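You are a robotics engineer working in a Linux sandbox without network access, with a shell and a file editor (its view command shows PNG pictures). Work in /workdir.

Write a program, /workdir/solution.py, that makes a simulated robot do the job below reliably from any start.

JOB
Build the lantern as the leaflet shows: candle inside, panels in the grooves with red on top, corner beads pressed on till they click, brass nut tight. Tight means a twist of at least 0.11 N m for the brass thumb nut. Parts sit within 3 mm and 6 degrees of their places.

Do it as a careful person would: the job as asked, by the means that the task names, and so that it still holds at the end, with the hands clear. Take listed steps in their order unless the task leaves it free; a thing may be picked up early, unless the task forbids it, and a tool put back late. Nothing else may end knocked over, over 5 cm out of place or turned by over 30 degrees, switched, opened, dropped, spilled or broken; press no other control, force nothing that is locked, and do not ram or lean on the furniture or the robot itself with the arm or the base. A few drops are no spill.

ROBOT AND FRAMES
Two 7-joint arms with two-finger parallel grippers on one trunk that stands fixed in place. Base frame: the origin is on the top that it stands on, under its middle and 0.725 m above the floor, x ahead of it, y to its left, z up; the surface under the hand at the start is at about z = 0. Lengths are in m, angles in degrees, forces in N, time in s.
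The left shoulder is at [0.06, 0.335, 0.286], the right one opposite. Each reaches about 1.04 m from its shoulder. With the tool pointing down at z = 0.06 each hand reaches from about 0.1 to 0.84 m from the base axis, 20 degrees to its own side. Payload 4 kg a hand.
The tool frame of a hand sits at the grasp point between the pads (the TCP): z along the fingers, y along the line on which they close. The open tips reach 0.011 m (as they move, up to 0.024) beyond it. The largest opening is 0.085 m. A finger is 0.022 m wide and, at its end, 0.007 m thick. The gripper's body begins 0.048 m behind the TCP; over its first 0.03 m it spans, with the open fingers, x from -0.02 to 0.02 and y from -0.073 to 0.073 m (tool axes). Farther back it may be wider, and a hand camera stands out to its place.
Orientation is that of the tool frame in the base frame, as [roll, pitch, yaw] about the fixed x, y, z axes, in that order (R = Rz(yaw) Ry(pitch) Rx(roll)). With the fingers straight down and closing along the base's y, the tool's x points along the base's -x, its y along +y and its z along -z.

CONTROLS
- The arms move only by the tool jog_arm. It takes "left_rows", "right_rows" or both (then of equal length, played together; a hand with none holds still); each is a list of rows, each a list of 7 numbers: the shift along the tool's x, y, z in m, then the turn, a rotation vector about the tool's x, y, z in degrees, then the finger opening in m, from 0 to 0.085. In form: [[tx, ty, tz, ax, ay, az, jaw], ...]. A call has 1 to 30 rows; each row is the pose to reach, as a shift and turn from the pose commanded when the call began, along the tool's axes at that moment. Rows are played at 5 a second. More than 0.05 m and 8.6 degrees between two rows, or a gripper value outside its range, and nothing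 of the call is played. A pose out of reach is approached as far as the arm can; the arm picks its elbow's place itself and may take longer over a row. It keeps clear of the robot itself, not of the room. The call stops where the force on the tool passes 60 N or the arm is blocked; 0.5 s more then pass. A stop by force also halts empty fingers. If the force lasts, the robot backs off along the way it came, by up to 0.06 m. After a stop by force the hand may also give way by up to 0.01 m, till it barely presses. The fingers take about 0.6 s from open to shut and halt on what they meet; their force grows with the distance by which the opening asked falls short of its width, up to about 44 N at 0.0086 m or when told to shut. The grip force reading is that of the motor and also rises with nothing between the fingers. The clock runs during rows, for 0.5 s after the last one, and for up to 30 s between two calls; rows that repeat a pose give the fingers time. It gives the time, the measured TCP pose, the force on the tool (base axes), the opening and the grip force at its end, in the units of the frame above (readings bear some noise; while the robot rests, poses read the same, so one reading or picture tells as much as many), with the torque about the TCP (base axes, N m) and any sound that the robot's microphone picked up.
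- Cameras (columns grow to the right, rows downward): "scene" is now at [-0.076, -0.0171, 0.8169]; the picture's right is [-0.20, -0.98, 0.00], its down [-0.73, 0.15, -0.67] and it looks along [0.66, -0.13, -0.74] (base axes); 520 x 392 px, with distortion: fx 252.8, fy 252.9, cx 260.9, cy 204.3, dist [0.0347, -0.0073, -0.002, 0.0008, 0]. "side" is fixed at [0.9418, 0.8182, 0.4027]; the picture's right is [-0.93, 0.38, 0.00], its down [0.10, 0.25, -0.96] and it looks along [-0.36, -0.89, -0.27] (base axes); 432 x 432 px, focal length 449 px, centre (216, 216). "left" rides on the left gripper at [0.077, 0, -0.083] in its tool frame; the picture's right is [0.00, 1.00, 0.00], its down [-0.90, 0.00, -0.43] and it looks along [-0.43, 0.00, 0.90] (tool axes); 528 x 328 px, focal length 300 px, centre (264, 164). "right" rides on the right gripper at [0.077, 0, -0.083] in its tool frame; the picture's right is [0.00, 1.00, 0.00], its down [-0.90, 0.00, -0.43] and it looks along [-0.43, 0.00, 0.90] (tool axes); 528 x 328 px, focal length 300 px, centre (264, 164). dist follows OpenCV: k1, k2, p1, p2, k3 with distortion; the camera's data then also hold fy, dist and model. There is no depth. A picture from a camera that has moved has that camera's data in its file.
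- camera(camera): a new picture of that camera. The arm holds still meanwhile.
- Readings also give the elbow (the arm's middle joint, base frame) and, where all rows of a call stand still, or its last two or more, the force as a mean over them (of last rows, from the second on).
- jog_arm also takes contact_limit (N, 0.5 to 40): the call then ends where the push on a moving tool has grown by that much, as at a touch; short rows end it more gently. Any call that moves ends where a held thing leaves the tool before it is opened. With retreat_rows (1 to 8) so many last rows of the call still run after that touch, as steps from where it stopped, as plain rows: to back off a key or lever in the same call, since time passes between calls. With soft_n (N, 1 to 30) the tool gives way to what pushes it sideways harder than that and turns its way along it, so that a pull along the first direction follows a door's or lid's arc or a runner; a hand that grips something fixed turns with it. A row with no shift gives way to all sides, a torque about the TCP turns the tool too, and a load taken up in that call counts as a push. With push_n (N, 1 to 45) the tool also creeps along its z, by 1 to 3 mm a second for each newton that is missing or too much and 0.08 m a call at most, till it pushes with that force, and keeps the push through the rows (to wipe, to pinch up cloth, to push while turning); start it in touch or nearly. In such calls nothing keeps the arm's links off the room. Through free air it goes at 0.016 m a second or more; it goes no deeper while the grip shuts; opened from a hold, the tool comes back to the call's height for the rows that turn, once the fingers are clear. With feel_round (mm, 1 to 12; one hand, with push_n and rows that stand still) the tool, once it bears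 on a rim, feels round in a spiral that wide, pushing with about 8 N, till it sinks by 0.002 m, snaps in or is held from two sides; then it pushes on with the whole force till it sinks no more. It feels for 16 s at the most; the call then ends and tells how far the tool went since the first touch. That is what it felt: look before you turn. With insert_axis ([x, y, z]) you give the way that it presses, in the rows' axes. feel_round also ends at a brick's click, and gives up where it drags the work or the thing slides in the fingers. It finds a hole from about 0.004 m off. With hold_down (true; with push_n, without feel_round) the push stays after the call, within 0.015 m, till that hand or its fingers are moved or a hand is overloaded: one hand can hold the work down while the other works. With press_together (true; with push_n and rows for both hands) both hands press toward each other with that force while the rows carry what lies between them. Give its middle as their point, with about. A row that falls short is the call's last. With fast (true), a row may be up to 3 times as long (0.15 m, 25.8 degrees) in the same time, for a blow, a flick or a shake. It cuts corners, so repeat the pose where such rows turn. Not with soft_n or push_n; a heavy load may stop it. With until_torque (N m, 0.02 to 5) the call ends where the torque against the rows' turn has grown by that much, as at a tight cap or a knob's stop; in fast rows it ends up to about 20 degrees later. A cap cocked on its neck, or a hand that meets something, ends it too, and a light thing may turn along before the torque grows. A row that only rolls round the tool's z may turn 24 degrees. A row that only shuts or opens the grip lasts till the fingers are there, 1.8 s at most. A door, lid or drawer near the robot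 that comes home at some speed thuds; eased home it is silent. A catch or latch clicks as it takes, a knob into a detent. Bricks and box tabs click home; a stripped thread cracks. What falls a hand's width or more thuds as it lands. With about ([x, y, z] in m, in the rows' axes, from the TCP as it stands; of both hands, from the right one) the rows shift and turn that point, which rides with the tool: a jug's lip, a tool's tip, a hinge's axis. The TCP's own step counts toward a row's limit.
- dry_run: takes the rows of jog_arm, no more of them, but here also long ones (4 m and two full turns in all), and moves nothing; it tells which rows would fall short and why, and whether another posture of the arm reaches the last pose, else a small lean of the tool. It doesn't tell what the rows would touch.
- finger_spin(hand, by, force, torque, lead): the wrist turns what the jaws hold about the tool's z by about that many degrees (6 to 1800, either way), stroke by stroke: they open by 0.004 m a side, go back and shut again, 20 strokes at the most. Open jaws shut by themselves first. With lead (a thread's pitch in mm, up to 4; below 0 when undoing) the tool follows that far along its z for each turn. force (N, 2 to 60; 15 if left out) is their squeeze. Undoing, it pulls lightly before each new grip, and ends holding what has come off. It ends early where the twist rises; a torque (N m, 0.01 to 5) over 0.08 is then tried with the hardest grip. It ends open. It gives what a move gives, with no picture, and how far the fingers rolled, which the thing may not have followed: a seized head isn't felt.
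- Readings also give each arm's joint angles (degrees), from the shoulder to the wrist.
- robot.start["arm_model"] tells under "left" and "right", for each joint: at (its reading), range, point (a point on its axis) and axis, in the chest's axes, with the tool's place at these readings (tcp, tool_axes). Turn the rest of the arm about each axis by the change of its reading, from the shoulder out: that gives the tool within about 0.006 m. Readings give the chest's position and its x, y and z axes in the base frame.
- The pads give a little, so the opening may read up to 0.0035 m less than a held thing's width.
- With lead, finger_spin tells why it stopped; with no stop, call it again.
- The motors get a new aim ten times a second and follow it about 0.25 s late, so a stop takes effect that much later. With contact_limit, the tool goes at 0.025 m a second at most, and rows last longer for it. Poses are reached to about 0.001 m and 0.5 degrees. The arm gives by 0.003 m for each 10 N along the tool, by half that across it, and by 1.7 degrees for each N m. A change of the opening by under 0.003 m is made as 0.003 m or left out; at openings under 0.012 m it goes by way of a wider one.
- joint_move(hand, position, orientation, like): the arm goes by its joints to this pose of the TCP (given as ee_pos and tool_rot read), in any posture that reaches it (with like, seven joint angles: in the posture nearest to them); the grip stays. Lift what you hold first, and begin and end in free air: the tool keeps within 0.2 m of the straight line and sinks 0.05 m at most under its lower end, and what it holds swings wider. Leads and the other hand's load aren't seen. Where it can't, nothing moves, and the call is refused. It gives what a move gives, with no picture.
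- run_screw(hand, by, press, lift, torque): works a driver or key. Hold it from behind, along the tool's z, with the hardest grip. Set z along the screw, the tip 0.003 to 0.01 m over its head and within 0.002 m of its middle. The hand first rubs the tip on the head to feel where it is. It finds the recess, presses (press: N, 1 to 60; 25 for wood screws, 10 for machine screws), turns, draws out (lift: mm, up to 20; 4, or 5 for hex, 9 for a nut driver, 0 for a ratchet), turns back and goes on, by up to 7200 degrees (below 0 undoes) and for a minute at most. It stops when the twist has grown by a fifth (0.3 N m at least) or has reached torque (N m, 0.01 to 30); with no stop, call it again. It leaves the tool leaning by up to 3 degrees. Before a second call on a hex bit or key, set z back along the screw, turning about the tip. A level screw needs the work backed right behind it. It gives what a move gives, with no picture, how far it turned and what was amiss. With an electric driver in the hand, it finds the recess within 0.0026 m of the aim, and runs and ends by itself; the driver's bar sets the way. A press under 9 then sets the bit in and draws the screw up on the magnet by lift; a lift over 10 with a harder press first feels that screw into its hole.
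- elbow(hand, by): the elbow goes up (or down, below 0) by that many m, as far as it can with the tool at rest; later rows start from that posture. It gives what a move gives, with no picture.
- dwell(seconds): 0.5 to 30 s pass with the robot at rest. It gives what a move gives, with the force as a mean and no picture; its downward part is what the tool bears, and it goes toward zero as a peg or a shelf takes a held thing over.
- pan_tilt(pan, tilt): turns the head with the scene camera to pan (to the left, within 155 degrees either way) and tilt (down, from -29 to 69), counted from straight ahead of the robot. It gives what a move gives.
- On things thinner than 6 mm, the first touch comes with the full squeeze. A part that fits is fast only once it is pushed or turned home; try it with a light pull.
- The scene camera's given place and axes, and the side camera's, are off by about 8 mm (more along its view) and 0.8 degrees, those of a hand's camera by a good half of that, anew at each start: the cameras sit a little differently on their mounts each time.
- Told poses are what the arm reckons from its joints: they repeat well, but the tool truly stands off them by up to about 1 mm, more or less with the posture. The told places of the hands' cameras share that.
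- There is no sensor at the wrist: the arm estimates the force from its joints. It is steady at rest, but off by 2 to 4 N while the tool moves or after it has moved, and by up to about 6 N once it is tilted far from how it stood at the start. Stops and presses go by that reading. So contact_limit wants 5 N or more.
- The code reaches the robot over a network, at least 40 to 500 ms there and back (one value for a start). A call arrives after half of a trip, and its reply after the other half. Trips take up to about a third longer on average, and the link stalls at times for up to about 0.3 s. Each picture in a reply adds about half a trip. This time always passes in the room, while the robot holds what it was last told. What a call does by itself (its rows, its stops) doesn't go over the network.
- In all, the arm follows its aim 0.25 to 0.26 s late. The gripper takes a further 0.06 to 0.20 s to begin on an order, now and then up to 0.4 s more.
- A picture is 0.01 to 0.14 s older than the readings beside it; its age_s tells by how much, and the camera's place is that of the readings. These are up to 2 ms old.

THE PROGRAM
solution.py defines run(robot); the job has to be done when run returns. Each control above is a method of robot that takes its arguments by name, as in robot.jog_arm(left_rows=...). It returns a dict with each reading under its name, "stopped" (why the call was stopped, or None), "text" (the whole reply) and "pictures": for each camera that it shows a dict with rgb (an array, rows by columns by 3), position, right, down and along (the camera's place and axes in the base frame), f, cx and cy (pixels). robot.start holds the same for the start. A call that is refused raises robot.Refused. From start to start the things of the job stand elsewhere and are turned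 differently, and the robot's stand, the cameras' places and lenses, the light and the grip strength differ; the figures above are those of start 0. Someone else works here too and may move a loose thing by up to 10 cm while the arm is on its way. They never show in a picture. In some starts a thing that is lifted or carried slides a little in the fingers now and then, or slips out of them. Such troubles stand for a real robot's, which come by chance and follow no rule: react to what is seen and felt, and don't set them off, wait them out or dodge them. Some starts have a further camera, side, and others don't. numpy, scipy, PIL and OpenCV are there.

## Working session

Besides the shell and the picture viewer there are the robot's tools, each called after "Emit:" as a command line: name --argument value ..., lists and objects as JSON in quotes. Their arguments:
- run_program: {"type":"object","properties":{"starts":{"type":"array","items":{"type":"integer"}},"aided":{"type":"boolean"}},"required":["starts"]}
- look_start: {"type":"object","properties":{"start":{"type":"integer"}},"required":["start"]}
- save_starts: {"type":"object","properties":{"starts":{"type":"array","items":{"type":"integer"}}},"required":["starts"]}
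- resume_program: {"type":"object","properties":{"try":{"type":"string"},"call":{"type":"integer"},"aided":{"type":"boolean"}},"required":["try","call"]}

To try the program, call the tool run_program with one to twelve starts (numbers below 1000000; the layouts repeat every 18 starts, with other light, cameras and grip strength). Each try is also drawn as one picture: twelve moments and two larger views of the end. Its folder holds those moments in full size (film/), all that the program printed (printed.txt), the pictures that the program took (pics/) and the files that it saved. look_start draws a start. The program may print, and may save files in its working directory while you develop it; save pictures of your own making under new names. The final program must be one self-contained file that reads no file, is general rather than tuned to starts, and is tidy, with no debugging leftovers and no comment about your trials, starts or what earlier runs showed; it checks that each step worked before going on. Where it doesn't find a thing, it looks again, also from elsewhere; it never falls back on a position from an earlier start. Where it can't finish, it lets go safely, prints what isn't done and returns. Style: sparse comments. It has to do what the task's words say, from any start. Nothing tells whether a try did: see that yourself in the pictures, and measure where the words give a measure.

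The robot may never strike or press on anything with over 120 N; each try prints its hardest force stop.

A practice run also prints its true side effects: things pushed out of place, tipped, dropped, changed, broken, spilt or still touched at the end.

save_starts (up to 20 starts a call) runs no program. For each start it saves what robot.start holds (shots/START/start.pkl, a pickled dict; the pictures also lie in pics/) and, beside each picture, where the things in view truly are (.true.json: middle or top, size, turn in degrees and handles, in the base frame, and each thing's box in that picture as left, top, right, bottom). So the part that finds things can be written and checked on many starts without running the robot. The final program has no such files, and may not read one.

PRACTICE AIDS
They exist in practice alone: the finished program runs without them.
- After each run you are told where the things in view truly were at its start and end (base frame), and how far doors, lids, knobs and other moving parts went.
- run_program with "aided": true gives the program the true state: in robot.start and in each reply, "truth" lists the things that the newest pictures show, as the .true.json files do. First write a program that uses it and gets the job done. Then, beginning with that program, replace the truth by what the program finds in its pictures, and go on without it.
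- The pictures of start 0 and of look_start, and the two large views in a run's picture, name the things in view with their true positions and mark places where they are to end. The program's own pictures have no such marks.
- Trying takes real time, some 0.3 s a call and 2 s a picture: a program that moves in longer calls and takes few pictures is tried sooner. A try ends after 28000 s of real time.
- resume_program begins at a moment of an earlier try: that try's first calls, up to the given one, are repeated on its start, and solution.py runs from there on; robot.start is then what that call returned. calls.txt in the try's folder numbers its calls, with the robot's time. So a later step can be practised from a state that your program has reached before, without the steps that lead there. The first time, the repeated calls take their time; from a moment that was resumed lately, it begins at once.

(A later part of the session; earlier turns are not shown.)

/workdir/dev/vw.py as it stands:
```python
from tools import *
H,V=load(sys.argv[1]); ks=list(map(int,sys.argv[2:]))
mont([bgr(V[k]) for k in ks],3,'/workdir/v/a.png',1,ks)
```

Emit:
run_program --starts '[123,124,125,126,127,128]'

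```text
start 123: the program ran to its end; ended at 1249 s after 564 calls; force stops 0; side effects: none; picture: runs/050_start123/film.png
truly, at the start (base frame, m): battery candle middle [0.748, 0.001, 0.019], turned 83.0 degrees; grooved post middle [0.635, 0.205, 0.083], turned 90.0 degrees; grooved post middle [0.635, 0.265, 0.083], turned 90.0 degrees; grooved post middle [0.635, 0.325, 0.083], turned 90.0 degrees; grooved post middle [0.635, 0.385, 0.083], turned 90.0 degrees; red and blue panel middle [0.495, 0.214, 0.063], turned 180.0 degrees; red and blue panel middle [0.495, 0.27, 0.063], turned 180.0 degrees; red and blue panel middle [0.495, 0.326, 0.063], turned 180.0 degrees; red and blue panel middle [0.495, 0.382, 0.063], turned 180.0 degrees; top frame middle [0.49, -0.17, 0.04], turned 90.0 degrees; lantern roof middle [0.438, -0.306, 0.029], turned -92.0 degrees; red corner bead middle [0.649, 0.033, 0.019], turned -17.0 degrees; red corner bead middle [0.706, -0.145, 0.01], turned -67.0 degrees; red corner bead middle [0.686, -0.276, 0.019], turned 107.0 degrees; red corner bead middle [0.671, -0.067, 0.019], turned -61.0 degrees; brass thumb nut middle [0.685, -0.321, 0.024], turned -165.0 degrees
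truly, at the end (base frame, m): battery candle middle [0.55, 0.015, 0.056], turned -87.0 degrees; grooved post middle [0.602, 0.067, 0.085], turned -180.0 degrees; grooved post middle [0.602, -0.037, 0.085], turned -180.0 degrees; grooved post middle [0.498, -0.037, 0.085], turned -180.0 degrees; grooved post middle [0.498, 0.067, 0.085], turned 90.0 degrees; red and blue panel middle [0.549, -0.037, 0.079], turned 179.0 degrees; red and blue panel middle [0.602, 0.014, 0.079], turned 89.0 degrees; red and blue panel middle [0.498, 0.016, 0.079], turned 89.0 degrees; red and blue panel middle [0.551, 0.067, 0.079], turned 179.0 degrees; top frame middle [0.55, 0.015, 0.166], turned 89.0 degrees; lantern roof middle [0.55, 0.015, 0.165], turned -91.0 degrees; red corner bead middle [0.498, 0.067, 0.155], turned 14.0 degrees; red corner bead middle [0.602, -0.037, 0.155], turned -39.0 degrees; red corner bead middle [0.498, -0.037, 0.155], turned 77.0 degrees; red corner bead middle [0.602, 0.067, 0.155], turned -106.0 degrees; brass thumb nut middle [0.55, 0.015, 0.199], turned 174.0 degrees

start 124: the program ran to its end; ended at 1061 s after 524 calls; force stops 0; side effects: none; picture: runs/050_start124/film.png
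truly, at the start (base frame, m): battery candle middle [0.658, -0.089, 0.04], turned -165.0 degrees; grooved post middle [0.635, 0.205, 0.083], turned 90.0 degrees; grooved post middle [0.635, 0.265, 0.083], turned 90.0 degrees; grooved post middle [0.635, 0.325, 0.083], turned 90.0 degrees; grooved post middle [0.635, 0.385, 0.083], turned 90.0 degrees; red and blue panel middle [0.495, 0.214, 0.063], turned 180.0 degrees; red and blue panel middle [0.495, 0.27, 0.063], turned 180.0 degrees; red and blue panel middle [0.495, 0.326, 0.063], turned 180.0 degrees; red and blue panel middle [0.495, 0.382, 0.063], turned 180.0 degrees; top frame middle [0.478, -0.141, 0.04], turned 1.0 degrees; lantern roof middle [0.447, -0.416, 0.027], turned -152.0 degrees; red corner bead middle [0.618, -0.141, 0.019], turned -172.0 degrees; red corner bead middle [0.692, -0.349, 0.019], turned 131.0 degrees; red corner bead middle [0.654, 0.003, 0.019], turned -114.0 degrees; red corner bead middle [0.61, -0.384, 0.019], turned -18.0 degrees; brass thumb nut middle [0.693, -0.182, 0.024], turned 129.0 degrees
truly, at the end (base frame, m): battery candle middle [0.55, 0.015, 0.056], turned -150.0 degrees; grooved post middle [0.602, 0.067, 0.085], turned -180.0 degrees; grooved post middle [0.602, -0.037, 0.085], turned -180.0 degrees; grooved post middle [0.498, -0.037, 0.085], turned -180.0 degrees; grooved post middle [0.498, 0.067, 0.085], turned 90.0 degrees; red and blue panel middle [0.549, -0.037, 0.079], turned 179.0 degrees; red and blue panel middle [0.602, 0.014, 0.079], turned 89.0 degrees; red and blue panel middle [0.498, 0.016, 0.079], turned 89.0 degrees; red and blue panel middle [0.551, 0.067, 0.079], turned 179.0 degrees; top frame middle [0.55, 0.015, 0.166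], turned -1.0 degrees; lantern roof middle [0.55, 0.015, 0.165], turned 179.0 degrees; red corner bead middle [0.602, 0.067, 0.155], turned -143.0 degrees; red corner bead middle [0.498, 0.067, 0.155], turned 175.0 degrees; red corner bead middle [0.602, -0.037, 0.155], turned -98.0 degrees; red corner bead middle [0.498, -0.037, 0.155], turned 12.0 degrees; brass thumb nut middle [0.55, 0.015, 0.199], turned 88.0 degrees

start 125: the program ran to its end; ended at 1183 s after 511 calls; force stops 0; side effects: none; picture: runs/050_start125/film.png
truly, at the start (base frame, m): battery candle middle [0.686, -0.125, 0.04], turned -39.0 degrees; grooved post middle [0.635, 0.105, 0.083], turned 90.0 degrees; grooved post middle [0.635, 0.165, 0.083], turned 90.0 degrees; grooved post middle [0.635, 0.225, 0.083], turned 90.0 degrees; grooved post middle [0.635, 0.285, 0.083], turned 90.0 degrees; red and blue panel middle [0.495, 0.114, 0.063], turned 180.0 degrees; red and blue panel middle [0.495, 0.17, 0.063], turned 180.0 degrees; red and blue panel middle [0.495, 0.226, 0.063], turned 180.0 degrees; red and blue panel middle [0.495, 0.282, 0.063], turned 180.0 degrees; top frame middle [0.49, -0.27, 0.04], turned 90.0 degrees; lantern roof middle [0.464, -0.41, 0.029], turned -10.0 degrees; red corner bead middle [0.587, -0.234, 0.019], turned 107.0 degrees; red corner bead middle [0.566, -0.455, 0.019], turned 107.0 degrees; red corner bead middle [0.689, -0.423, 0.019], turned -13.0 degrees; red corner bead middle [0.578, -0.38, 0.019], turned 97.0 degrees; brass thumb nut middle [0.593, -0.335, 0.024], turned -39.0 degrees
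truly, at the end (base frame, m): battery candle middle [0.55, -0.086, 0.056], turned -25.0 degrees; grooved post middle [0.602, -0.033, 0.085], turned -180.0 degrees; grooved post middle [0.602, -0.137, 0.085], turned -180.0 degrees; grooved post middle [0.498, -0.137, 0.085], turned 90.0 degrees; grooved post middle [0.498, -0.033, 0.085], turned 90.0 degrees; red and blue panel middle [0.549, -0.137, 0.079], turned 179.0 degrees; red and blue panel middle [0.602, -0.086, 0.079], turned -91.0 degrees; red and blue panel middle [0.498, -0.084, 0.079], turned 89.0 degrees; red and blue panel middle [0.551, -0.033, 0.079], turned 179.0 degrees; top frame middle [0.55, -0.085, 0.166], turned 89.0 degrees; lantern roof middle [0.55, -0.084, 0.165], turned -1.0 degrees; red corner bead middle [0.602, -0.033, 0.155], turned 104.0 degrees; red corner bead middle [0.498, -0.137, 0.155], turned 152.0 degrees; red corner bead middle [0.498, -0.033, 0.155], turned 33.0 degrees; red corner bead middle [0.602, -0.137, 0.155], turned 84.0 degrees; brass thumb nut middle [0.55, -0.085, 0.199], turned -61.0 degrees

start 126: the program ran to its end; ended at 1046 s after 516 calls; force stops 0; side effects: none; picture: runs/050_start126/film.png
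truly, at the start (base frame, m): battery candle middle [0.683, 0.057, 0.04], turned -102.0 degrees; grooved post middle [0.635, 0.155, 0.083], turned 90.0 degrees; grooved post middle [0.635, 0.215, 0.083], turned 90.0 degrees; grooved post middle [0.635, 0.275, 0.083], turned 90.0 degrees; grooved post middle [0.635, 0.335, 0.083], turned 90.0 degrees; red and blue panel middle [0.495, 0.164, 0.063], turned 180.0 degrees; red and blue panel middle [0.495, 0.22, 0.063], turned 180.0 degrees; red and blue panel middle [0.495, 0.276, 0.063], turned 180.0 degrees; red and blue panel middle [0.495, 0.332, 0.063], turned 180.0 degrees; top frame middle [0.49, -0.22, 0.04], turned 90.0 degrees; lantern roof middle [0.509, -0.409, 0.029], turned -48.0 degrees; red corner bead middle [0.61, -0.153, 0.019], turned 95.0 degrees; red corner bead middle [0.595, -0.215, 0.019], turned 176.0 degrees; red corner bead middle [0.71, -0.317, 0.01], turned 100.0 degrees; red corner bead middle [0.665, -0.106, 0.019], turned 15.0 degrees; brass thumb nut middle [0.602, -0.434, 0.024], turned 44.0 degrees
truly, at the end (base frame, m): battery candle middle [0.55, -0.035, 0.056], turned -102.0 degrees; grooved post middle [0.602, 0.017, 0.085], turned -180.0 degrees; grooved post middle [0.602, -0.087, 0.085], turned -180.0 degrees; grooved post middle [0.498, -0.087, 0.085], turned -180.0 degrees; grooved post middle [0.498, 0.017, 0.085], turned 90.0 degrees; red and blue panel middle [0.549, -0.087, 0.079], turned 179.0 degrees; red and blue panel middle [0.602, -0.036, 0.079], turned 89.0 degrees; red and blue panel middle [0.498, -0.034, 0.079], turned 89.0 degrees; red and blue panel middle [0.551, 0.017, 0.079], turned 179.0 degrees; top frame middle [0.55, -0.035, 0.166], turned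 89.0 degrees; lantern roof middle [0.55, -0.034, 0.165], turned -1.0 degrees; red corner bead middle [0.602, -0.087, 0.155], turned 155.0 degrees; red corner bead middle [0.498, -0.087, 0.155], turned -164.0 degrees; red corner bead middle [0.498, 0.017, 0.155], turned 146.0 degrees; red corner bead middle [0.602, 0.017, 0.155], turned -135.0 degrees; brass thumb nut middle [0.55, -0.035, 0.199], turned 43.0 degrees

start 127: the program ran to its end; ended at 1212 s after 574 calls; force stops 0; side effects: none; picture: runs/050_start127/film.png
truly, at the start (base frame, m): battery candle middle [0.741, 0.221, 0.019], turned 94.0 degrees; grooved post middle [0.635, 0.205, 0.083], turned 90.0 degrees; grooved post middle [0.635, 0.265, 0.083], turned 90.0 degrees; grooved post middle [0.635, 0.325, 0.083], turned 90.0 degrees; grooved post middle [0.635, 0.385, 0.083], turned 90.0 degrees; red and blue panel middle [0.495, 0.214, 0.063], turned 180.0 degrees; red and blue panel middle [0.495, 0.27, 0.063], turned 180.0 degrees; red and blue panel middle [0.495, 0.326, 0.063], turned 180.0 degrees; red and blue panel middle [0.495, 0.382, 0.063], turned 180.0 degrees; top frame middle [0.47, -0.189, 0.04], turned 109.0 degrees; lantern roof middle [0.473, -0.405, 0.028], turned 35.0 degrees; red corner bead middle [0.586, -0.088, 0.019], turned -132.0 degrees; red corner bead middle [0.69, -0.046, 0.019], turned 12.0 degrees; red corner bead middle [0.665, 0.043, 0.019], turned 17.0 degrees; red corner bead middle [0.693, -0.168, 0.019], turned 10.0 degrees; brass thumb nut middle [0.71, -0.324, 0.015], turned -103.0 degrees
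truly, at the end (base frame, m): battery candle middle [0.55, 0.015, 0.056], turned -85.0 degrees; grooved post middle [0.602, 0.067, 0.085], turned -180.0 degrees; grooved post middle [0.602, -0.037, 0.085], turned -180.0 degrees; grooved post middle [0.498, -0.037, 0.085], turned -180.0 degrees; grooved post middle [0.498, 0.067, 0.085], turned 90.0 degrees; red and blue panel middle [0.549, -0.037, 0.079], turned 179.0 degrees; red and blue panel middle [0.602, 0.014, 0.079], turned 89.0 degrees; red and blue panel middle [0.498, 0.016, 0.079], turned 89.0 degrees; red and blue panel middle [0.551, 0.067, 0.079], turned 179.0 degrees; top frame middle [0.55, 0.015, 0.166], turned 89.0 degrees; lantern roof middle [0.55, 0.016, 0.165], turned 89.0 degrees; red corner bead middle [0.602, -0.037, 0.155], turned -103.0 degrees; red corner bead middle [0.602, 0.067, 0.155], turned -49.0 degrees; red corner bead middle [0.498, 0.067, 0.155], turned 30.0 degrees; red corner bead middle [0.498, -0.037, 0.155], turned 24.0 degrees; brass thumb nut middle [0.55, 0.015, 0.199], turned -137.0 degrees

start 128: the program ran to its end; ended at 1279 s after 576 calls; force stops 0; side effects: none; picture: runs/050_start128/film.png
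truly, at the start (base frame, m): battery candle middle [0.512, 0.032, 0.04], turned -126.0 degrees; grooved post middle [0.635, 0.105, 0.083], turned 90.0 degrees; grooved post middle [0.635, 0.165, 0.083], turned 90.0 degrees; grooved post middle [0.635, 0.225, 0.083], turned 90.0 degrees; grooved post middle [0.635, 0.285, 0.083], turned 90.0 degrees; red and blue panel middle [0.495, 0.114, 0.063], turned 180.0 degrees; red and blue panel middle [0.495, 0.17, 0.063], turned 180.0 degrees; red and blue panel middle [0.495, 0.226, 0.063], turned 180.0 degrees; red and blue panel middle [0.495, 0.282, 0.063], turned 180.0 degrees; top frame middle [0.501, -0.26, 0.04], turned -92.0 degrees; lantern roof middle [0.472, -0.44, 0.029], turned 75.0 degrees; red corner bead middle [0.646, -0.117, 0.019], turned -125.0 degrees; red corner bead middle [0.665, -0.177, 0.019], turned 160.0 degrees; red corner bead middle [0.679, -0.341, 0.019], turned -142.0 degrees; red corner bead middle [0.62, -0.474, 0.019], turned -163.0 degrees; brass thumb nut middle [0.708, -0.409, 0.015], turned -68.0 degrees
truly, at the end (base frame, m): battery candle middle [0.55, -0.085, 0.056], turned -141.0 degrees; grooved post middle [0.602, -0.033, 0.085], turned -180.0 degrees; grooved post middle [0.602, -0.137, 0.085], turned -180.0 degrees; grooved post middle [0.498, -0.137, 0.085], turned 90.0 degrees; grooved post middle [0.498, -0.033, 0.085], turned 90.0 degrees; red and blue panel middle [0.549, -0.137, 0.079], turned 179.0 degrees; red and blue panel middle [0.602, -0.086, 0.079], turned -91.0 degrees; red and blue panel middle [0.498, -0.084, 0.079], turned 89.0 degrees; red and blue panel middle [0.551, -0.033, 0.079], turned 179.0 degrees; top frame middle [0.55, -0.085, 0.166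], turned -91.0 degrees; lantern roof middle [0.55, -0.085, 0.165], turned 89.0 degrees; red corner bead middle [0.602, -0.137, 0.155], turned -111.0 degrees; red corner bead middle [0.602, -0.033, 0.155], turned 102.0 degrees; red corner bead middle [0.498, -0.137, 0.155], turned -112.0 degrees; red corner bead middle [0.498, -0.033, 0.155], turned -117.0 degrees; brass thumb nut middle [0.55, -0.085, 0.199], turned -91.0 degrees
```

```bash
cd /workdir; for r in runs/050_*; do echo "== $r $(cat $r/printed.txt | wc -l) printed"; grep -v '^  \.' $r/trace.txt | awk '$3=="pressed"{printf " click%s/%.1f/%s", $4,$5,$NF} $3=="twist"{printf " tw %s/%s/%s", $4,$5,$6} $3=="move"{m++} $3=="left"{l++} END{print "  moves",m,"feels",l}'; grep -v '^  \.' $r/trace.txt | awk '$3=="move"{printf "%s%s ", substr($4,1,3), ($6=="True"||$7=="True")?"":"*"} END{print ""}'; done
```

```text
== runs/050_start123 0 printed
 click1/0.8/15.4] click1/0.6/16.4] click1/0.6/16.7] click1/0.6/19.9] tw 0.04/0.3/0.04  moves 19 feels 16
bea can* can* can pos pos pos pos pan pan pan pan top bea bea bea bea roo nut 
== runs/050_start124 0 printed
 click1/0.8/12.2] click1/0.8/15.8] click1/0.8/16.9] click1/0.8/14.6] tw -0.1/0.24/-0.08  moves 17 feels 17
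bea can pos pos pos pos pan pan pan pan top bea bea bea bea roo nut 
== runs/050_start125 0 printed
 click1/0.4/] click1/0.6/17.7] click1/0.3/17.7] click1/0.4/15.6] tw 0.19/0.51/0.18  moves 16 feels 16
can pos pos pos pos pan pan pan pan top bea bea bea bea roo nut 
== runs/050_start126 0 printed
 click1/0.5/] click1/0.8/16.9] click1/0.6/16.9] click1/0.5/] tw 0.12/0.36/0.14  moves 16 feels 17
can pos pos pos pos pan pan pan pan top bea bea bea bea roo nut 
== runs/050_start127 0 printed
 click1/0.6/15.9] click1/0.7/16.7] click1/0.7/17.9] click1/0.7/17.5] tw -0.04/0.35/-0.03  moves 19 feels 18
bea can* can* can pos pos pos pos pan pan pan pan top bea bea bea bea roo nut 
== runs/050_start128 0 printed
 click1/0.3/15.5] click1/0.5/] click1/0.4/16.4] click1/0.6/14.3] tw -0.02/0.31/0.0  moves 18 feels 23
bea can pos pos pos pos pan pan pan pan top bea bea bea bea roo nut* nut 
```

View /workdir/runs/050_start127/film.png

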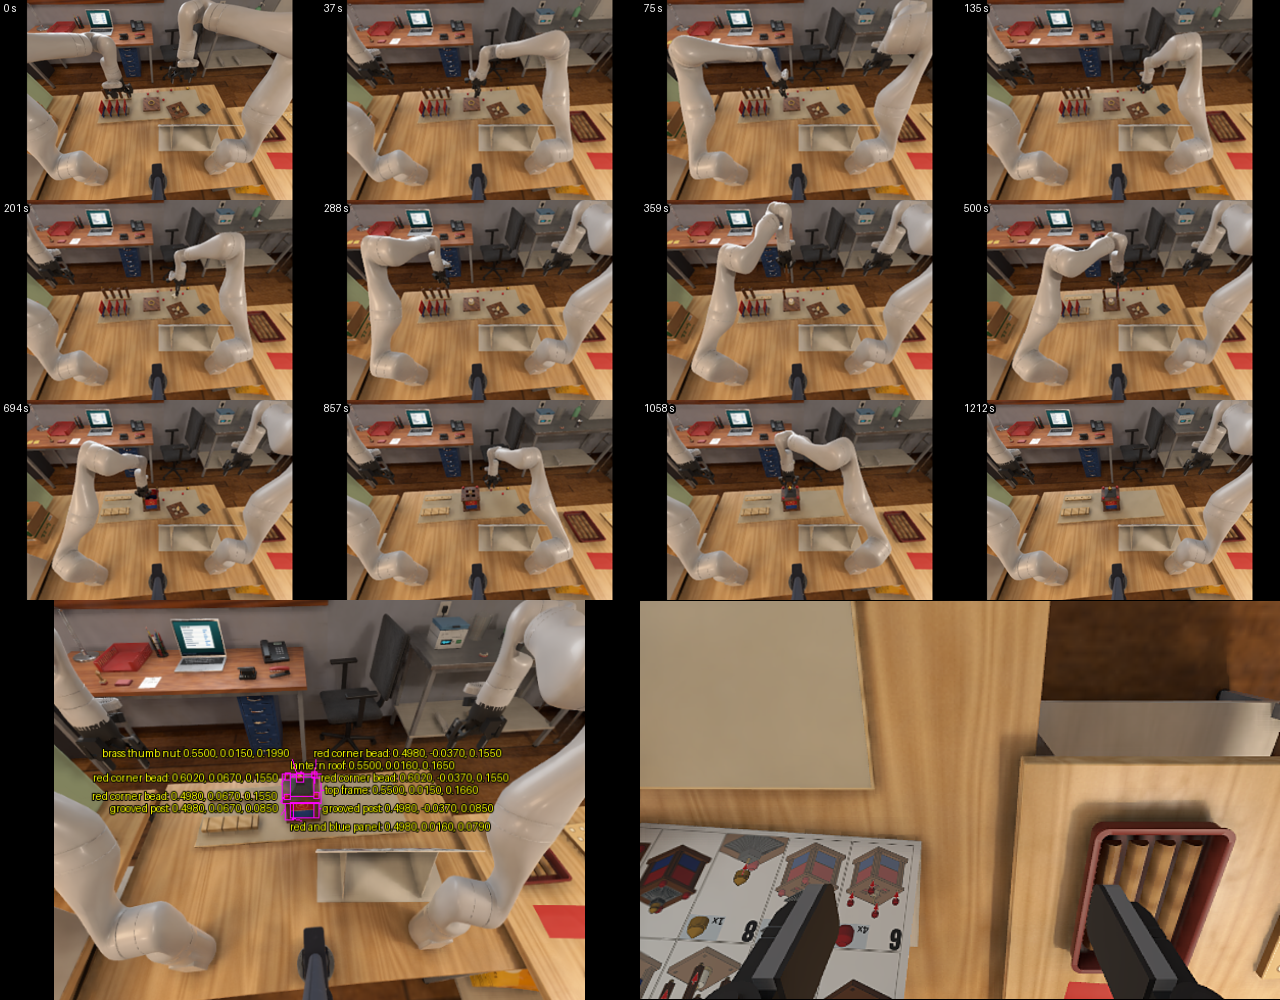

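Emit:
run_program --starts '[129,130,131,132,133,134]'

```text
start 129: the program ran to its end; ended at 1224 s after 573 calls; force stops 0; side effects: none; picture: runs/051_start129/film.png
truly, at the start (base frame, m): battery candle middle [0.573, 0.153, 0.04], turned 142.0 degrees; grooved post middle [0.585, 0.205, 0.083], turned 90.0 degrees; grooved post middle [0.585, 0.265, 0.083], turned 90.0 degrees; grooved post middle [0.585, 0.325, 0.083], turned 90.0 degrees; grooved post middle [0.585, 0.385, 0.083], turned 90.0 degrees; red and blue panel middle [0.445, 0.214, 0.063], turned 180.0 degrees; red and blue panel middle [0.445, 0.27, 0.063], turned 180.0 degrees; red and blue panel middle [0.445, 0.326, 0.063], turned 180.0 degrees; red and blue panel middle [0.445, 0.382, 0.063], turned 180.0 degrees; top frame middle [0.436, -0.146, 0.04], turned 5.0 degrees; lantern roof middle [0.424, -0.334, 0.029], turned -134.0 degrees; red corner bead middle [0.563, -0.085, 0.019], turned -114.0 degrees; red corner bead middle [0.623, -0.017, 0.019], turned -48.0 degrees; red corner bead middle [0.63, -0.307, 0.019], turned 108.0 degrees; red corner bead middle [0.617, -0.392, 0.019], turned -10.0 degrees; brass thumb nut middle [0.52, -0.383, 0.024], turned 71.0 degrees
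truly, at the end (base frame, m): battery candle middle [0.501, 0.015, 0.056], turned -159.0 degrees; grooved post middle [0.552, 0.067, 0.085], turned -180.0 degrees; grooved post middle [0.552, -0.037, 0.085], turned -180.0 degrees; grooved post middle [0.448, -0.037, 0.085], turned -180.0 degrees; grooved post middle [0.448, 0.067, 0.085], turned 90.0 degrees; red and blue panel middle [0.499, -0.037, 0.079], turned 179.0 degrees; red and blue panel middle [0.552, 0.014, 0.079], turned 89.0 degrees; red and blue panel middle [0.448, 0.016, 0.079], turned 89.0 degrees; red and blue panel middle [0.501, 0.067, 0.079], turned 179.0 degrees; top frame middle [0.5, 0.015, 0.166], turned -1.0 degrees; lantern roof middle [0.5, 0.015, 0.165], turned -91.0 degrees; red corner bead middle [0.552, -0.037, 0.155], turned -85.0 degrees; red corner bead middle [0.552, 0.067, 0.155], turned -62.0 degrees; red corner bead middle [0.448, -0.037, 0.155], turned 153.0 degrees; red corner bead middle [0.448, 0.067, 0.155], turned 34.0 degrees; brass thumb nut middle [0.5, 0.015, 0.199], turned 43.0 degrees
the post left the fingers; looking again

start 130: the program ran to its end; ended at 1027 s after 540 calls; force stops 0; side effects: none; picture: runs/051_start130/film.png
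truly, at the start (base frame, m): battery candle middle [0.559, 0.158, 0.04], turned -137.0 degrees; grooved post middle [0.635, 0.205, 0.083], turned 90.0 degrees; grooved post middle [0.635, 0.265, 0.083], turned 90.0 degrees; grooved post middle [0.635, 0.325, 0.083], turned 90.0 degrees; grooved post middle [0.635, 0.385, 0.083], turned 90.0 degrees; red and blue panel middle [0.495, 0.214, 0.063], turned 180.0 degrees; red and blue panel middle [0.495, 0.27, 0.063], turned 180.0 degrees; red and blue panel middle [0.495, 0.326, 0.063], turned 180.0 degrees; red and blue panel middle [0.495, 0.382, 0.063], turned 180.0 degrees; top frame middle [0.49, -0.17, 0.04], turned 90.0 degrees; lantern roof middle [0.438, -0.359, 0.029], turned -67.0 degrees; red corner bead middle [0.651, 0.069, 0.019], turned 164.0 degrees; red corner bead middle [0.606, -0.32, 0.019], turned 105.0 degrees; red corner bead middle [0.586, -0.272, 0.019], turned -148.0 degrees; red corner bead middle [0.71, -0.055, 0.01], turned 10.0 degrees; brass thumb nut middle [0.539, -0.374, 0.024], turned 164.0 degrees
truly, at the end (base frame, m): battery candle middle [0.55, 0.015, 0.056], turned -138.0 degrees; grooved post middle [0.602, 0.067, 0.085], turned -180.0 degrees; grooved post middle [0.602, -0.037, 0.085], turned -180.0 degrees; grooved post middle [0.498, -0.037, 0.085], turned -180.0 degrees; grooved post middle [0.498, 0.067, 0.085], turned 90.0 degrees; red and blue panel middle [0.549, -0.037, 0.079], turned 179.0 degrees; red and blue panel middle [0.602, 0.014, 0.079], turned 89.0 degrees; red and blue panel middle [0.498, 0.016, 0.079], turned 89.0 degrees; red and blue panel middle [0.551, 0.067, 0.079], turned 179.0 degrees; top frame middle [0.55, 0.015, 0.166], turned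 89.0 degrees; lantern roof middle [0.55, 0.015, 0.165], turned -91.0 degrees; red corner bead middle [0.602, -0.037, 0.155], turned 178.0 degrees; red corner bead middle [0.498, 0.067, 0.155], turned 152.0 degrees; red corner bead middle [0.498, -0.037, 0.155], turned -133.0 degrees; red corner bead middle [0.602, 0.067, 0.155], turned 56.0 degrees; brass thumb nut middle [0.55, 0.015, 0.199], turned 135.0 degrees

start 131: the program ran to its end; ended at 1364 s after 587 calls; force stops 0; side effects: none; picture: runs/051_start131/film.png
truly, at the start (base frame, m): battery candle middle [0.544, 0.136, 0.04], turned -72.0 degrees; grooved post middle [0.635, 0.205, 0.083], turned 90.0 degrees; grooved post middle [0.635, 0.265, 0.083], turned 90.0 degrees; grooved post middle [0.635, 0.325, 0.083], turned 90.0 degrees; grooved post middle [0.635, 0.385, 0.083], turned 90.0 degrees; red and blue panel middle [0.495, 0.214, 0.063], turned 180.0 degrees; red and blue panel middle [0.495, 0.27, 0.063], turned 180.0 degrees; red and blue panel middle [0.495, 0.326, 0.063], turned 180.0 degrees; red and blue panel middle [0.495, 0.382, 0.063], turned 180.0 degrees; top frame middle [0.49, -0.17, 0.04], turned 90.0 degrees; lantern roof middle [0.457, -0.386, 0.029], turned -175.0 degrees; red corner bead middle [0.607, -0.141, 0.019], turned -61.0 degrees; red corner bead middle [0.706, -0.172, 0.01], turned 163.0 degrees; red corner bead middle [0.655, 0.006, 0.019], turned -15.0 degrees; red corner bead middle [0.717, -0.261, 0.01], turned 22.0 degrees; brass thumb nut middle [0.643, -0.264, 0.024], turned -26.0 degrees
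truly, at the end (base frame, m): battery candle middle [0.55, 0.015, 0.056], turned -72.0 degrees; grooved post middle [0.602, 0.067, 0.085], turned -180.0 degrees; grooved post middle [0.602, -0.037, 0.085], turned -180.0 degrees; grooved post middle [0.498, -0.037, 0.085], turned -180.0 degrees; grooved post middle [0.498, 0.067, 0.085], turned 90.0 degrees; red and blue panel middle [0.549, -0.037, 0.079], turned 179.0 degrees; red and blue panel middle [0.602, 0.014, 0.079], turned 89.0 degrees; red and blue panel middle [0.498, 0.016, 0.079], turned 89.0 degrees; red and blue panel middle [0.551, 0.067, 0.079], turned 179.0 degrees; top frame middle [0.55, 0.015, 0.166], turned 89.0 degrees; lantern roof middle [0.55, 0.015, 0.165], turned 180.0 degrees; red corner bead middle [0.602, 0.067, 0.155], turned -31.0 degrees; red corner bead middle [0.602, -0.037, 0.155], turned -169.0 degrees; red corner bead middle [0.498, 0.067, 0.155], turned 0.0 degrees; red corner bead middle [0.498, -0.037, 0.155], turned -75.0 degrees; brass thumb nut middle [0.55, 0.015, 0.199], turned -46.0 degrees
the top frame is not where it was; looking again

start 132: the program ran to its end; ended at 1127 s after 519 calls; force stops 0; side effects: none; picture: runs/051_start132/film.png
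truly, at the start (base frame, m): battery candle middle [0.581, 0.047, 0.04], turned -37.0 degrees; grooved post middle [0.635, 0.105, 0.083], turned 90.0 degrees; grooved post middle [0.635, 0.165, 0.083], turned 90.0 degrees; grooved post middle [0.635, 0.225, 0.083], turned 90.0 degrees; grooved post middle [0.635, 0.285, 0.083], turned 90.0 degrees; red and blue panel middle [0.495, 0.114, 0.063], turned 180.0 degrees; red and blue panel middle [0.495, 0.17, 0.063], turned 180.0 degrees; red and blue panel middle [0.495, 0.226, 0.063], turned 180.0 degrees; red and blue panel middle [0.495, 0.282, 0.063], turned 180.0 degrees; top frame middle [0.49, -0.27, 0.04], turned 90.0 degrees; lantern roof middle [0.496, -0.464, 0.029], turned -143.0 degrees; red corner bead middle [0.617, -0.204, 0.019], turned -37.0 degrees; red corner bead middle [0.587, -0.268, 0.019], turned -161.0 degrees; red corner bead middle [0.675, -0.396, 0.019], turned -34.0 degrees; red corner bead middle [0.613, -0.451, 0.019], turned 144.0 degrees; brass thumb nut middle [0.592, -0.338, 0.024], turned -167.0 degrees
truly, at the end (base frame, m): battery candle middle [0.551, -0.085, 0.056], turned -68.0 degrees; grooved post middle [0.602, -0.033, 0.085], turned -180.0 degrees; grooved post middle [0.602, -0.137, 0.085], turned -180.0 degrees; grooved post middle [0.498, -0.137, 0.085], turned 90.0 degrees; grooved post middle [0.498, -0.033, 0.085], turned 90.0 degrees; red and blue panel middle [0.549, -0.137, 0.079], turned 179.0 degrees; red and blue panel middle [0.602, -0.086, 0.079], turned -91.0 degrees; red and blue panel middle [0.498, -0.084, 0.079], turned 89.0 degrees; red and blue panel middle [0.551, -0.033, 0.079], turned 179.0 degrees; top frame middle [0.55, -0.085, 0.166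], turned 89.0 degrees; lantern roof middle [0.55, -0.085, 0.165], turned -91.0 degrees; red corner bead middle [0.602, -0.033, 0.155], turned -67.0 degrees; red corner bead middle [0.602, -0.137, 0.155], turned -145.0 degrees; red corner bead middle [0.498, -0.137, 0.155], turned 0.0 degrees; red corner bead middle [0.498, -0.033, 0.155], turned -170.0 degrees; brass thumb nut middle [0.55, -0.085, 0.199], turned 168.0 degrees
the candle is not where it was; looking again

start 133: the program ran to its end; ended at 1529 s after 658 calls; force stops 0; side effects: none; picture: runs/051_start133/film.png
truly, at the start (base frame, m): battery candle middle [0.585, 0.225, 0.04], turned 35.0 degrees; grooved post middle [0.635, 0.205, 0.083], turned 90.0 degrees; grooved post middle [0.635, 0.265, 0.083], turned 90.0 degrees; grooved post middle [0.635, 0.325, 0.083], turned 90.0 degrees; grooved post middle [0.635, 0.385, 0.083], turned 90.0 degrees; red and blue panel middle [0.495, 0.214, 0.063], turned 180.0 degrees; red and blue panel middle [0.495, 0.27, 0.063], turned 180.0 degrees; red and blue panel middle [0.495, 0.326, 0.063], turned 180.0 degrees; red and blue panel middle [0.495, 0.382, 0.063], turned 180.0 degrees; top frame middle [0.487, -0.185, 0.04], turned -173.0 degrees; lantern roof middle [0.486, -0.356, 0.029], turned 78.0 degrees; red corner bead middle [0.645, -0.069, 0.019], turned -117.0 degrees; red corner bead middle [0.709, -0.158, 0.01], turned -16.0 degrees; red corner bead middle [0.711, -0.383, 0.01], turned -57.0 degrees; red corner bead middle [0.634, -0.179, 0.019], turned 161.0 degrees; brass thumb nut middle [0.709, -0.207, 0.015], turned -157.0 degrees
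truly, at the end (base frame, m): battery candle middle [0.55, 0.015, 0.056], turned -10.0 degrees; grooved post middle [0.602, 0.067, 0.085], turned 180.0 degrees; grooved post middle [0.602, -0.037, 0.085], turned 179.0 degrees; grooved post middle [0.498, -0.037, 0.085], turned -180.0 degrees; grooved post middle [0.498, 0.067, 0.085], turned 90.0 degrees; red and blue panel middle [0.55, -0.037, 0.079], turned -180.0 degrees; red and blue panel middle [0.493, 0.273, 0.055], turned -90.0 degrees; red and blue panel middle [0.495, 0.327, 0.063], turned 180.0 degrees; red and blue panel middle [0.495, 0.383, 0.063], turned 180.0 degrees; top frame middle [0.487, -0.185, 0.04], turned -173.0 degrees; lantern roof middle [0.486, -0.356, 0.029], turned 78.0 degrees; red corner bead middle [0.645, -0.069, 0.019], turned -117.0 degrees; red corner bead middle [0.709, -0.158, 0.01], turned -16.0 degrees; red corner bead middle [0.711, -0.383, 0.01], turned -57.0 degrees; red corner bead middle [0.634, -0.179, 0.019], turned 161.0 degrees; brass thumb nut middle [0.709, -0.207, 0.015], turned -157.0 degrees
the panel left the fingers; looking again
the panel is not where it was; looking again
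the panel is not where it was; looking again
the panel is not where it was; looking again
the panel is not where it was; looking again
the panel is not where it was; looking again
the panel is not where it was; looking again
the panel is not where it was; looking again
the panel could not be put in its place
not done: panel, panel, panel, top frame, bead, bead, bead, bead, roof, nut

start 134: the program ran to its end; ended at 1136 s after 553 calls; force stops 0; side effects: none; picture: runs/051_start134/film.png
truly, at the start (base frame, m): battery candle middle [0.516, 0.057, 0.04], turned 44.0 degrees; grooved post middle [0.635, 0.105, 0.083], turned 90.0 degrees; grooved post middle [0.635, 0.165, 0.083], turned 90.0 degrees; grooved post middle [0.635, 0.225, 0.083], turned 90.0 degrees; grooved post middle [0.635, 0.285, 0.083], turned 90.0 degrees; red and blue panel middle [0.495, 0.114, 0.063], turned 180.0 degrees; red and blue panel middle [0.495, 0.17, 0.063], turned 180.0 degrees; red and blue panel middle [0.495, 0.226, 0.063], turned 180.0 degrees; red and blue panel middle [0.495, 0.282, 0.063], turned 180.0 degrees; top frame middle [0.476, -0.329, 0.04], turned 2.0 degrees; lantern roof middle [0.439, -0.492, 0.029], turned -18.0 degrees; red corner bead middle [0.584, -0.234, 0.019], turned 165.0 degrees; red corner bead middle [0.652, -0.395, 0.019], turned 59.0 degrees; red corner bead middle [0.659, -0.094, 0.019], turned 176.0 degrees; red corner bead middle [0.669, -0.196, 0.019], turned -89.0 degrees; brass thumb nut middle [0.678, -0.279, 0.024], turned -153.0 degrees
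truly, at the end (base frame, m): battery candle middle [0.55, -0.086, 0.056], turned 73.0 degrees; grooved post middle [0.602, -0.033, 0.085], turned -180.0 degrees; grooved post middle [0.602, -0.137, 0.085], turned -180.0 degrees; grooved post middle [0.498, -0.137, 0.085], turned 90.0 degrees; grooved post middle [0.498, -0.033, 0.085], turned 90.0 degrees; red and blue panel middle [0.549, -0.137, 0.079], turned 179.0 degrees; red and blue panel middle [0.602, -0.086, 0.079], turned -91.0 degrees; red and blue panel middle [0.498, -0.084, 0.079], turned 89.0 degrees; red and blue panel middle [0.551, -0.033, 0.079], turned 179.0 degrees; top frame middle [0.55, -0.085, 0.166], turned -1.0 degrees; lantern roof middle [0.55, -0.085, 0.165], turned -1.0 degrees; red corner bead middle [0.602, -0.137, 0.155], turned 150.0 degrees; red corner bead middle [0.498, -0.033, 0.155], turned 89.0 degrees; red corner bead middle [0.498, -0.137, 0.155], turned -169.0 degrees; red corner bead middle [0.602, -0.033, 0.155], turned -74.0 degrees; brass thumb nut middle [0.55, -0.085, 0.199], turned 179.0 degrees
the nut is not where it was; looking again
```

```bash
cd /workdir; grep -v '^  \.' runs/051_start133/trace.txt | awk '/move panel/{f=1} f' | grep -v " check " | cut -c1-150 | head -70
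```

```text
#223 v54 move panel left True True 0.1
#228 v54 perch -0.047
#232 v54 left panel 0.1
#239 v56 seen panel 0.9 [550.5 -36.7  79.6] 0.098 [0.92, 0.91]
#239 v56 placed panel [0.2 0.1 0.6] [0.1 0.1 0.6] 0.387
#244 v58 seen panel 0.9 [495.  269.3  63.1] 1.442 [0.91, 0.91]
#246 v59 seen panel 0.91 [495.  269.3  63.1] 1.486 [0.91, 0.9, 0.97]
#252 v59 move panel left True True 0.3
the panel left the fingers; looking again
#269 v65 base 0.82 610 [0.2 0.1] 0.07
#269 v65 landed 0.024 [602.3  15.9  79. ] 0.807
#269 v65 fallen panel 0.918 [497.8 215.5  31.4] 89.925
#283 v68 seen panel 0.91 [497.6 215.   31.2] 90.771 [0.93, 0.96, 0.89]
#289 v69 seen panel 0.86 [497.7 215.   30.8] 90.037 [0.9, 0.95, 0.86, 0.81]
#294 v69 scoop -2.568 17.9
#296 v69 move panel left False False 21.8
#301 v69 left rack 0.0 2.529
#314 v72 seen panel 0.95 [490.9 272.4  55.6] 90.084 [0.96, 0.96, 0.96]
#335 v75 seen panel 0.93 [491.6 273.1  56. ] 90.202 [0.91, 0.98, 0.95]
#355 v78 seen panel 0.36 [501.8 274.2  48.5] 1.075 [0.58, 0.64, 0.75]
the panel is not where it was; looking again
#370 v84 base 0.854 588 [0.2 0.1] -0.103
#370 v84 landed 0.017 [602.5  15.   79.2] 0.939
#370 v84 fallen panel 0.66 [491.  273.8  67.2] 90.215
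#380 v87 seen panel 0.95 [491.2 272.8  56. ] 90.084 [0.96, 0.97, 0.96]
#400 v90 seen panel 0.92 [493.  272.9  56.6] 90.141 [0.93, 0.97, 0.93]
#419 v93 seen panel 0.38 [499.2 271.4  48.8] 3.945 [0.62, 0.69, 0.66]
the panel is not where it was; looking again
#434 v99 base 0.834 591 [0.2 0.1] -0.054
#434 v99 landed 0.017 [602.6  16.   78.4] 1.065
#434 v99 fallen panel 0.516 [492.5 274.3  76.2] 90.32
#434 v99 fallen panel 0.931 [492.6 273.1  56.9] 90.128
#445 v102 seen panel 0.94 [492.9 272.7  55.8] 90.06 [0.94, 0.96, 0.96]
#459 v105 seen panel 0.34 [499.8 273.5  50.7] 3.862 [0.67, 0.5, 0.48]
the panel is not where it was; looking again
#474 v111 base 0.83 597 [0.1 0.2] -0.021
#474 v111 landed 0.018 [602.4  14.5  79.8] 0.81
#474 v111 fallen panel 0.939 [492.5 273.2  56.6] 90.221
#485 v114 seen panel 0.95 [492.8 272.7  55.9] 90.064 [0.96, 0.96, 0.96]
#500 v117 seen panel 0.52 [504.6 277.5  38.8] 86.469 [0.52, 0.73, 0.46]
#508 v120 seen panel 0.36 [501.8 275.5  45.5] 90.09 [0.51, 0.37, 0.31]
the panel is not where it was; looking again
#525 v126 base 0.8 511 [ 0.8 -0.1] 0.16
#525 v126 landed 0.012 [602.9  14.8  78.8] 0.754
#525 v126 fallen panel 0.704 [492.3 273.   59.4] 90.206
#534 v129 seen panel 0.94 [493.  273.   56.1] 90.195 [0.98, 0.94, 0.95]
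#551 v132 seen panel 0.32 [500.3 272.5  54.1] 0.184 [0.6, 0.6, 0.46]
the panel is not where it was; looking again
#566 v138 base 0.845 592 [0.3 0.2] -0.017
#566 v138 landed 0.017 [602.1  14.7  80.1] 1.203
#566 v138 fallen panel 0.615 [492.6 273.1  66.3] 90.196
#576 v141 seen panel 0.95 [492.9 272.7  55.5] 90.023 [0.96, 0.96, 0.96]
#593 v144 seen panel 0.54 [505.1 277.   39.3] 84.643 [0.57, 0.72, 0.47]
#601 v147 seen panel 0.37 [501.4 275.7  45.7] 90.012 [0.52, 0.41, 0.29]
the panel is not where it was; looking again
#617 v153 base 0.793 511 [ 0.6 -0.1] 0.19
#617 v153 landed 0.008 [602.3  14.5  79.7] 0.968
#617 v153 fallen panel 0.917 [492.3 273.   56.3] 90.152
#626 v156 seen panel 0.93 [492.9 273.1  56.2] 90.205 [0.97, 0.94, 0.94]
#642 v159 seen panel 0.32 [500.2 272.7  54.1] 0.288 [0.61, 0.6, 0.47]
the panel is not where it was; looking again
#657 v165 base 0.838 599 [0.1 0.2] -0.042
#657 v165 landed 0.016 [602.1  15.6  80.2] 0.51
#657 v165 fallen panel 0.942 [492.5 273.2  57. ] 90.12
the panel could not be put in its place
not done: panel, panel, panel, top frame, bead, bead, bead, bead, roof, nut
```

```bash
cd /workdir; awk '/^#301/{f=1} f; /^#355/{exit}' runs/051_start133/trace.txt | cut -c1-135 | awk '{ if ($0 ~ /^#/) print; else print $1,$2,$4,$6,$7}' | head -60; cd dev; python3 vw.py 051_start133 73 74 75 76 77 78
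```

```text
#301 v69 left rack 0.0 2.529
.302 11 l [490.9,270.5,114.6] [180.0,-2.1,-0.1]
.303 2 l [490.1,270.5,113.2] [-180.0,-1.6,-0.1]
.304 2 l [489.5,271.6,137.0] [-180.0,-1.6,0.0]
.305 7 l [492.0,270.8,156.1] [-179.6,0.3,45.1]
.307 9 l [492.1,272.0,155.0] [179.7,0.5,-28.7]
.308 elbow l [492.3,271.3,155.6] [179.6,0.4,-28.6]
.309 2 l [492.2,271.3,155.9] [179.8,0.3,-45.2]
.311 9 l [492.9,270.8,155.3] [-179.8,0.6,26.0]
.312 9 l [492.7,270.4,155.9] [-179.6,0.1,97.2]
.313 1 l [492.8,270.6,155.9] [-179.6,0.1,105.0]
#314 v72 seen panel 0.95 [490.9 272.4  55.6] 90.084 [0.96, 0.96, 0.96]
.315 13 l [498.9,429.5,328.8] [-180.0,0.7,32.2]
.316 4 l [500.6,500.6,328.4] [-179.9,0.8,-0.1]
.317 16 r [441.5,106.1,182.7] [-178.8,1.6,-71.7]
.318 elbow r [441.9,105.6,183.0] [-178.9,1.6,-72.2]
.319 7 r [428.0,258.3,47.9] [-178.9,2.1,-89.8]
.320 1 r [426.1,258.1,47.1] [-178.9,2.1,-89.8]
.321 1 r [425.0,257.6,46.1] [-178.9,2.1,-89.7]
.322 1 r [425.6,257.6,45.6] [-178.9,2.0,-89.7]
.323 12 r [425.7,257.1,33.5] [-179.0,2.0,-89.8]
.324 8 r [431.2,258.3,33.4] [-179.0,2.2,-90.1]
.325 4 r [426.4,258.6,63.0] [-178.8,1.9,-90.0]
.326 elbow r [426.3,258.7,63.1] [-178.9,1.9,-90.0]
.327 15 r [480.7,257.6,153.7] [-169.4,1.5,-45.1]
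.329 20 r [481.3,257.8,153.8] [-173.5,-8.4,14.5]
.331 20 r [479.7,257.1,154.4] [175.8,-5.5,88.6]
.332 18 r [479.9,257.0,154.5] [173.5,2.5,162.1]
.333 elbow r [480.7,255.9,153.3] [173.7,2.5,162.1]
.334 10 r [480.5,258.5,155.4] [173.4,8.7,-165.4]
#335 v75 seen panel 0.93 [491.6 273.1  56. ] 90.202 [0.91, 0.98, 0.95]
.336 14 r [479.2,-42.8,330.5] [172.8,8.8,119.4]
.337 9 r [489.5,-299.0,332.8] [176.4,3.8,52.2]
.338 1 r [492.7,-300.9,328.7] [177.2,3.9,52.3]
.339 7 r [500.5,-500.1,329.5] [-179.8,0.0,0.1]
.340 9 l [438.9,290.6,167.0] [179.1,0.6,-73.4]
.341 5 l [424.2,244.8,45.7] [179.3,0.2,-89.8]
.342 1 l [426.5,245.1,47.2] [179.3,0.2,-89.7]
.343 1 l [426.2,243.9,47.1] [179.3,0.2,-89.7]
.344 12 l [426.7,243.6,32.8] [179.3,0.2,-89.7]
.345 7 l [451.3,255.7,33.0] [179.8,0.3,-89.8]
.346 4 l [448.1,254.4,62.9] [179.9,-0.2,-89.8]
.347 8 l [512.6,283.7,157.0] [179.7,-0.1,-44.7]
.349 9 l [512.4,283.9,157.5] [-179.8,0.0,-118.5]
.350 2 l [512.2,283.5,157.2] [-179.8,0.0,-134.9]
.352 9 l [512.3,284.1,157.9] [179.9,0.0,-63.9]
.353 9 l [512.3,282.9,157.2] [179.9,0.2,7.3]
.354 1 l [512.4,283.2,157.2] [179.9,0.2,15.3]
#355 v78 seen panel 0.36 [501.8 274.2  48.5] 1.075 [0.58, 0.64, 0.75]
```

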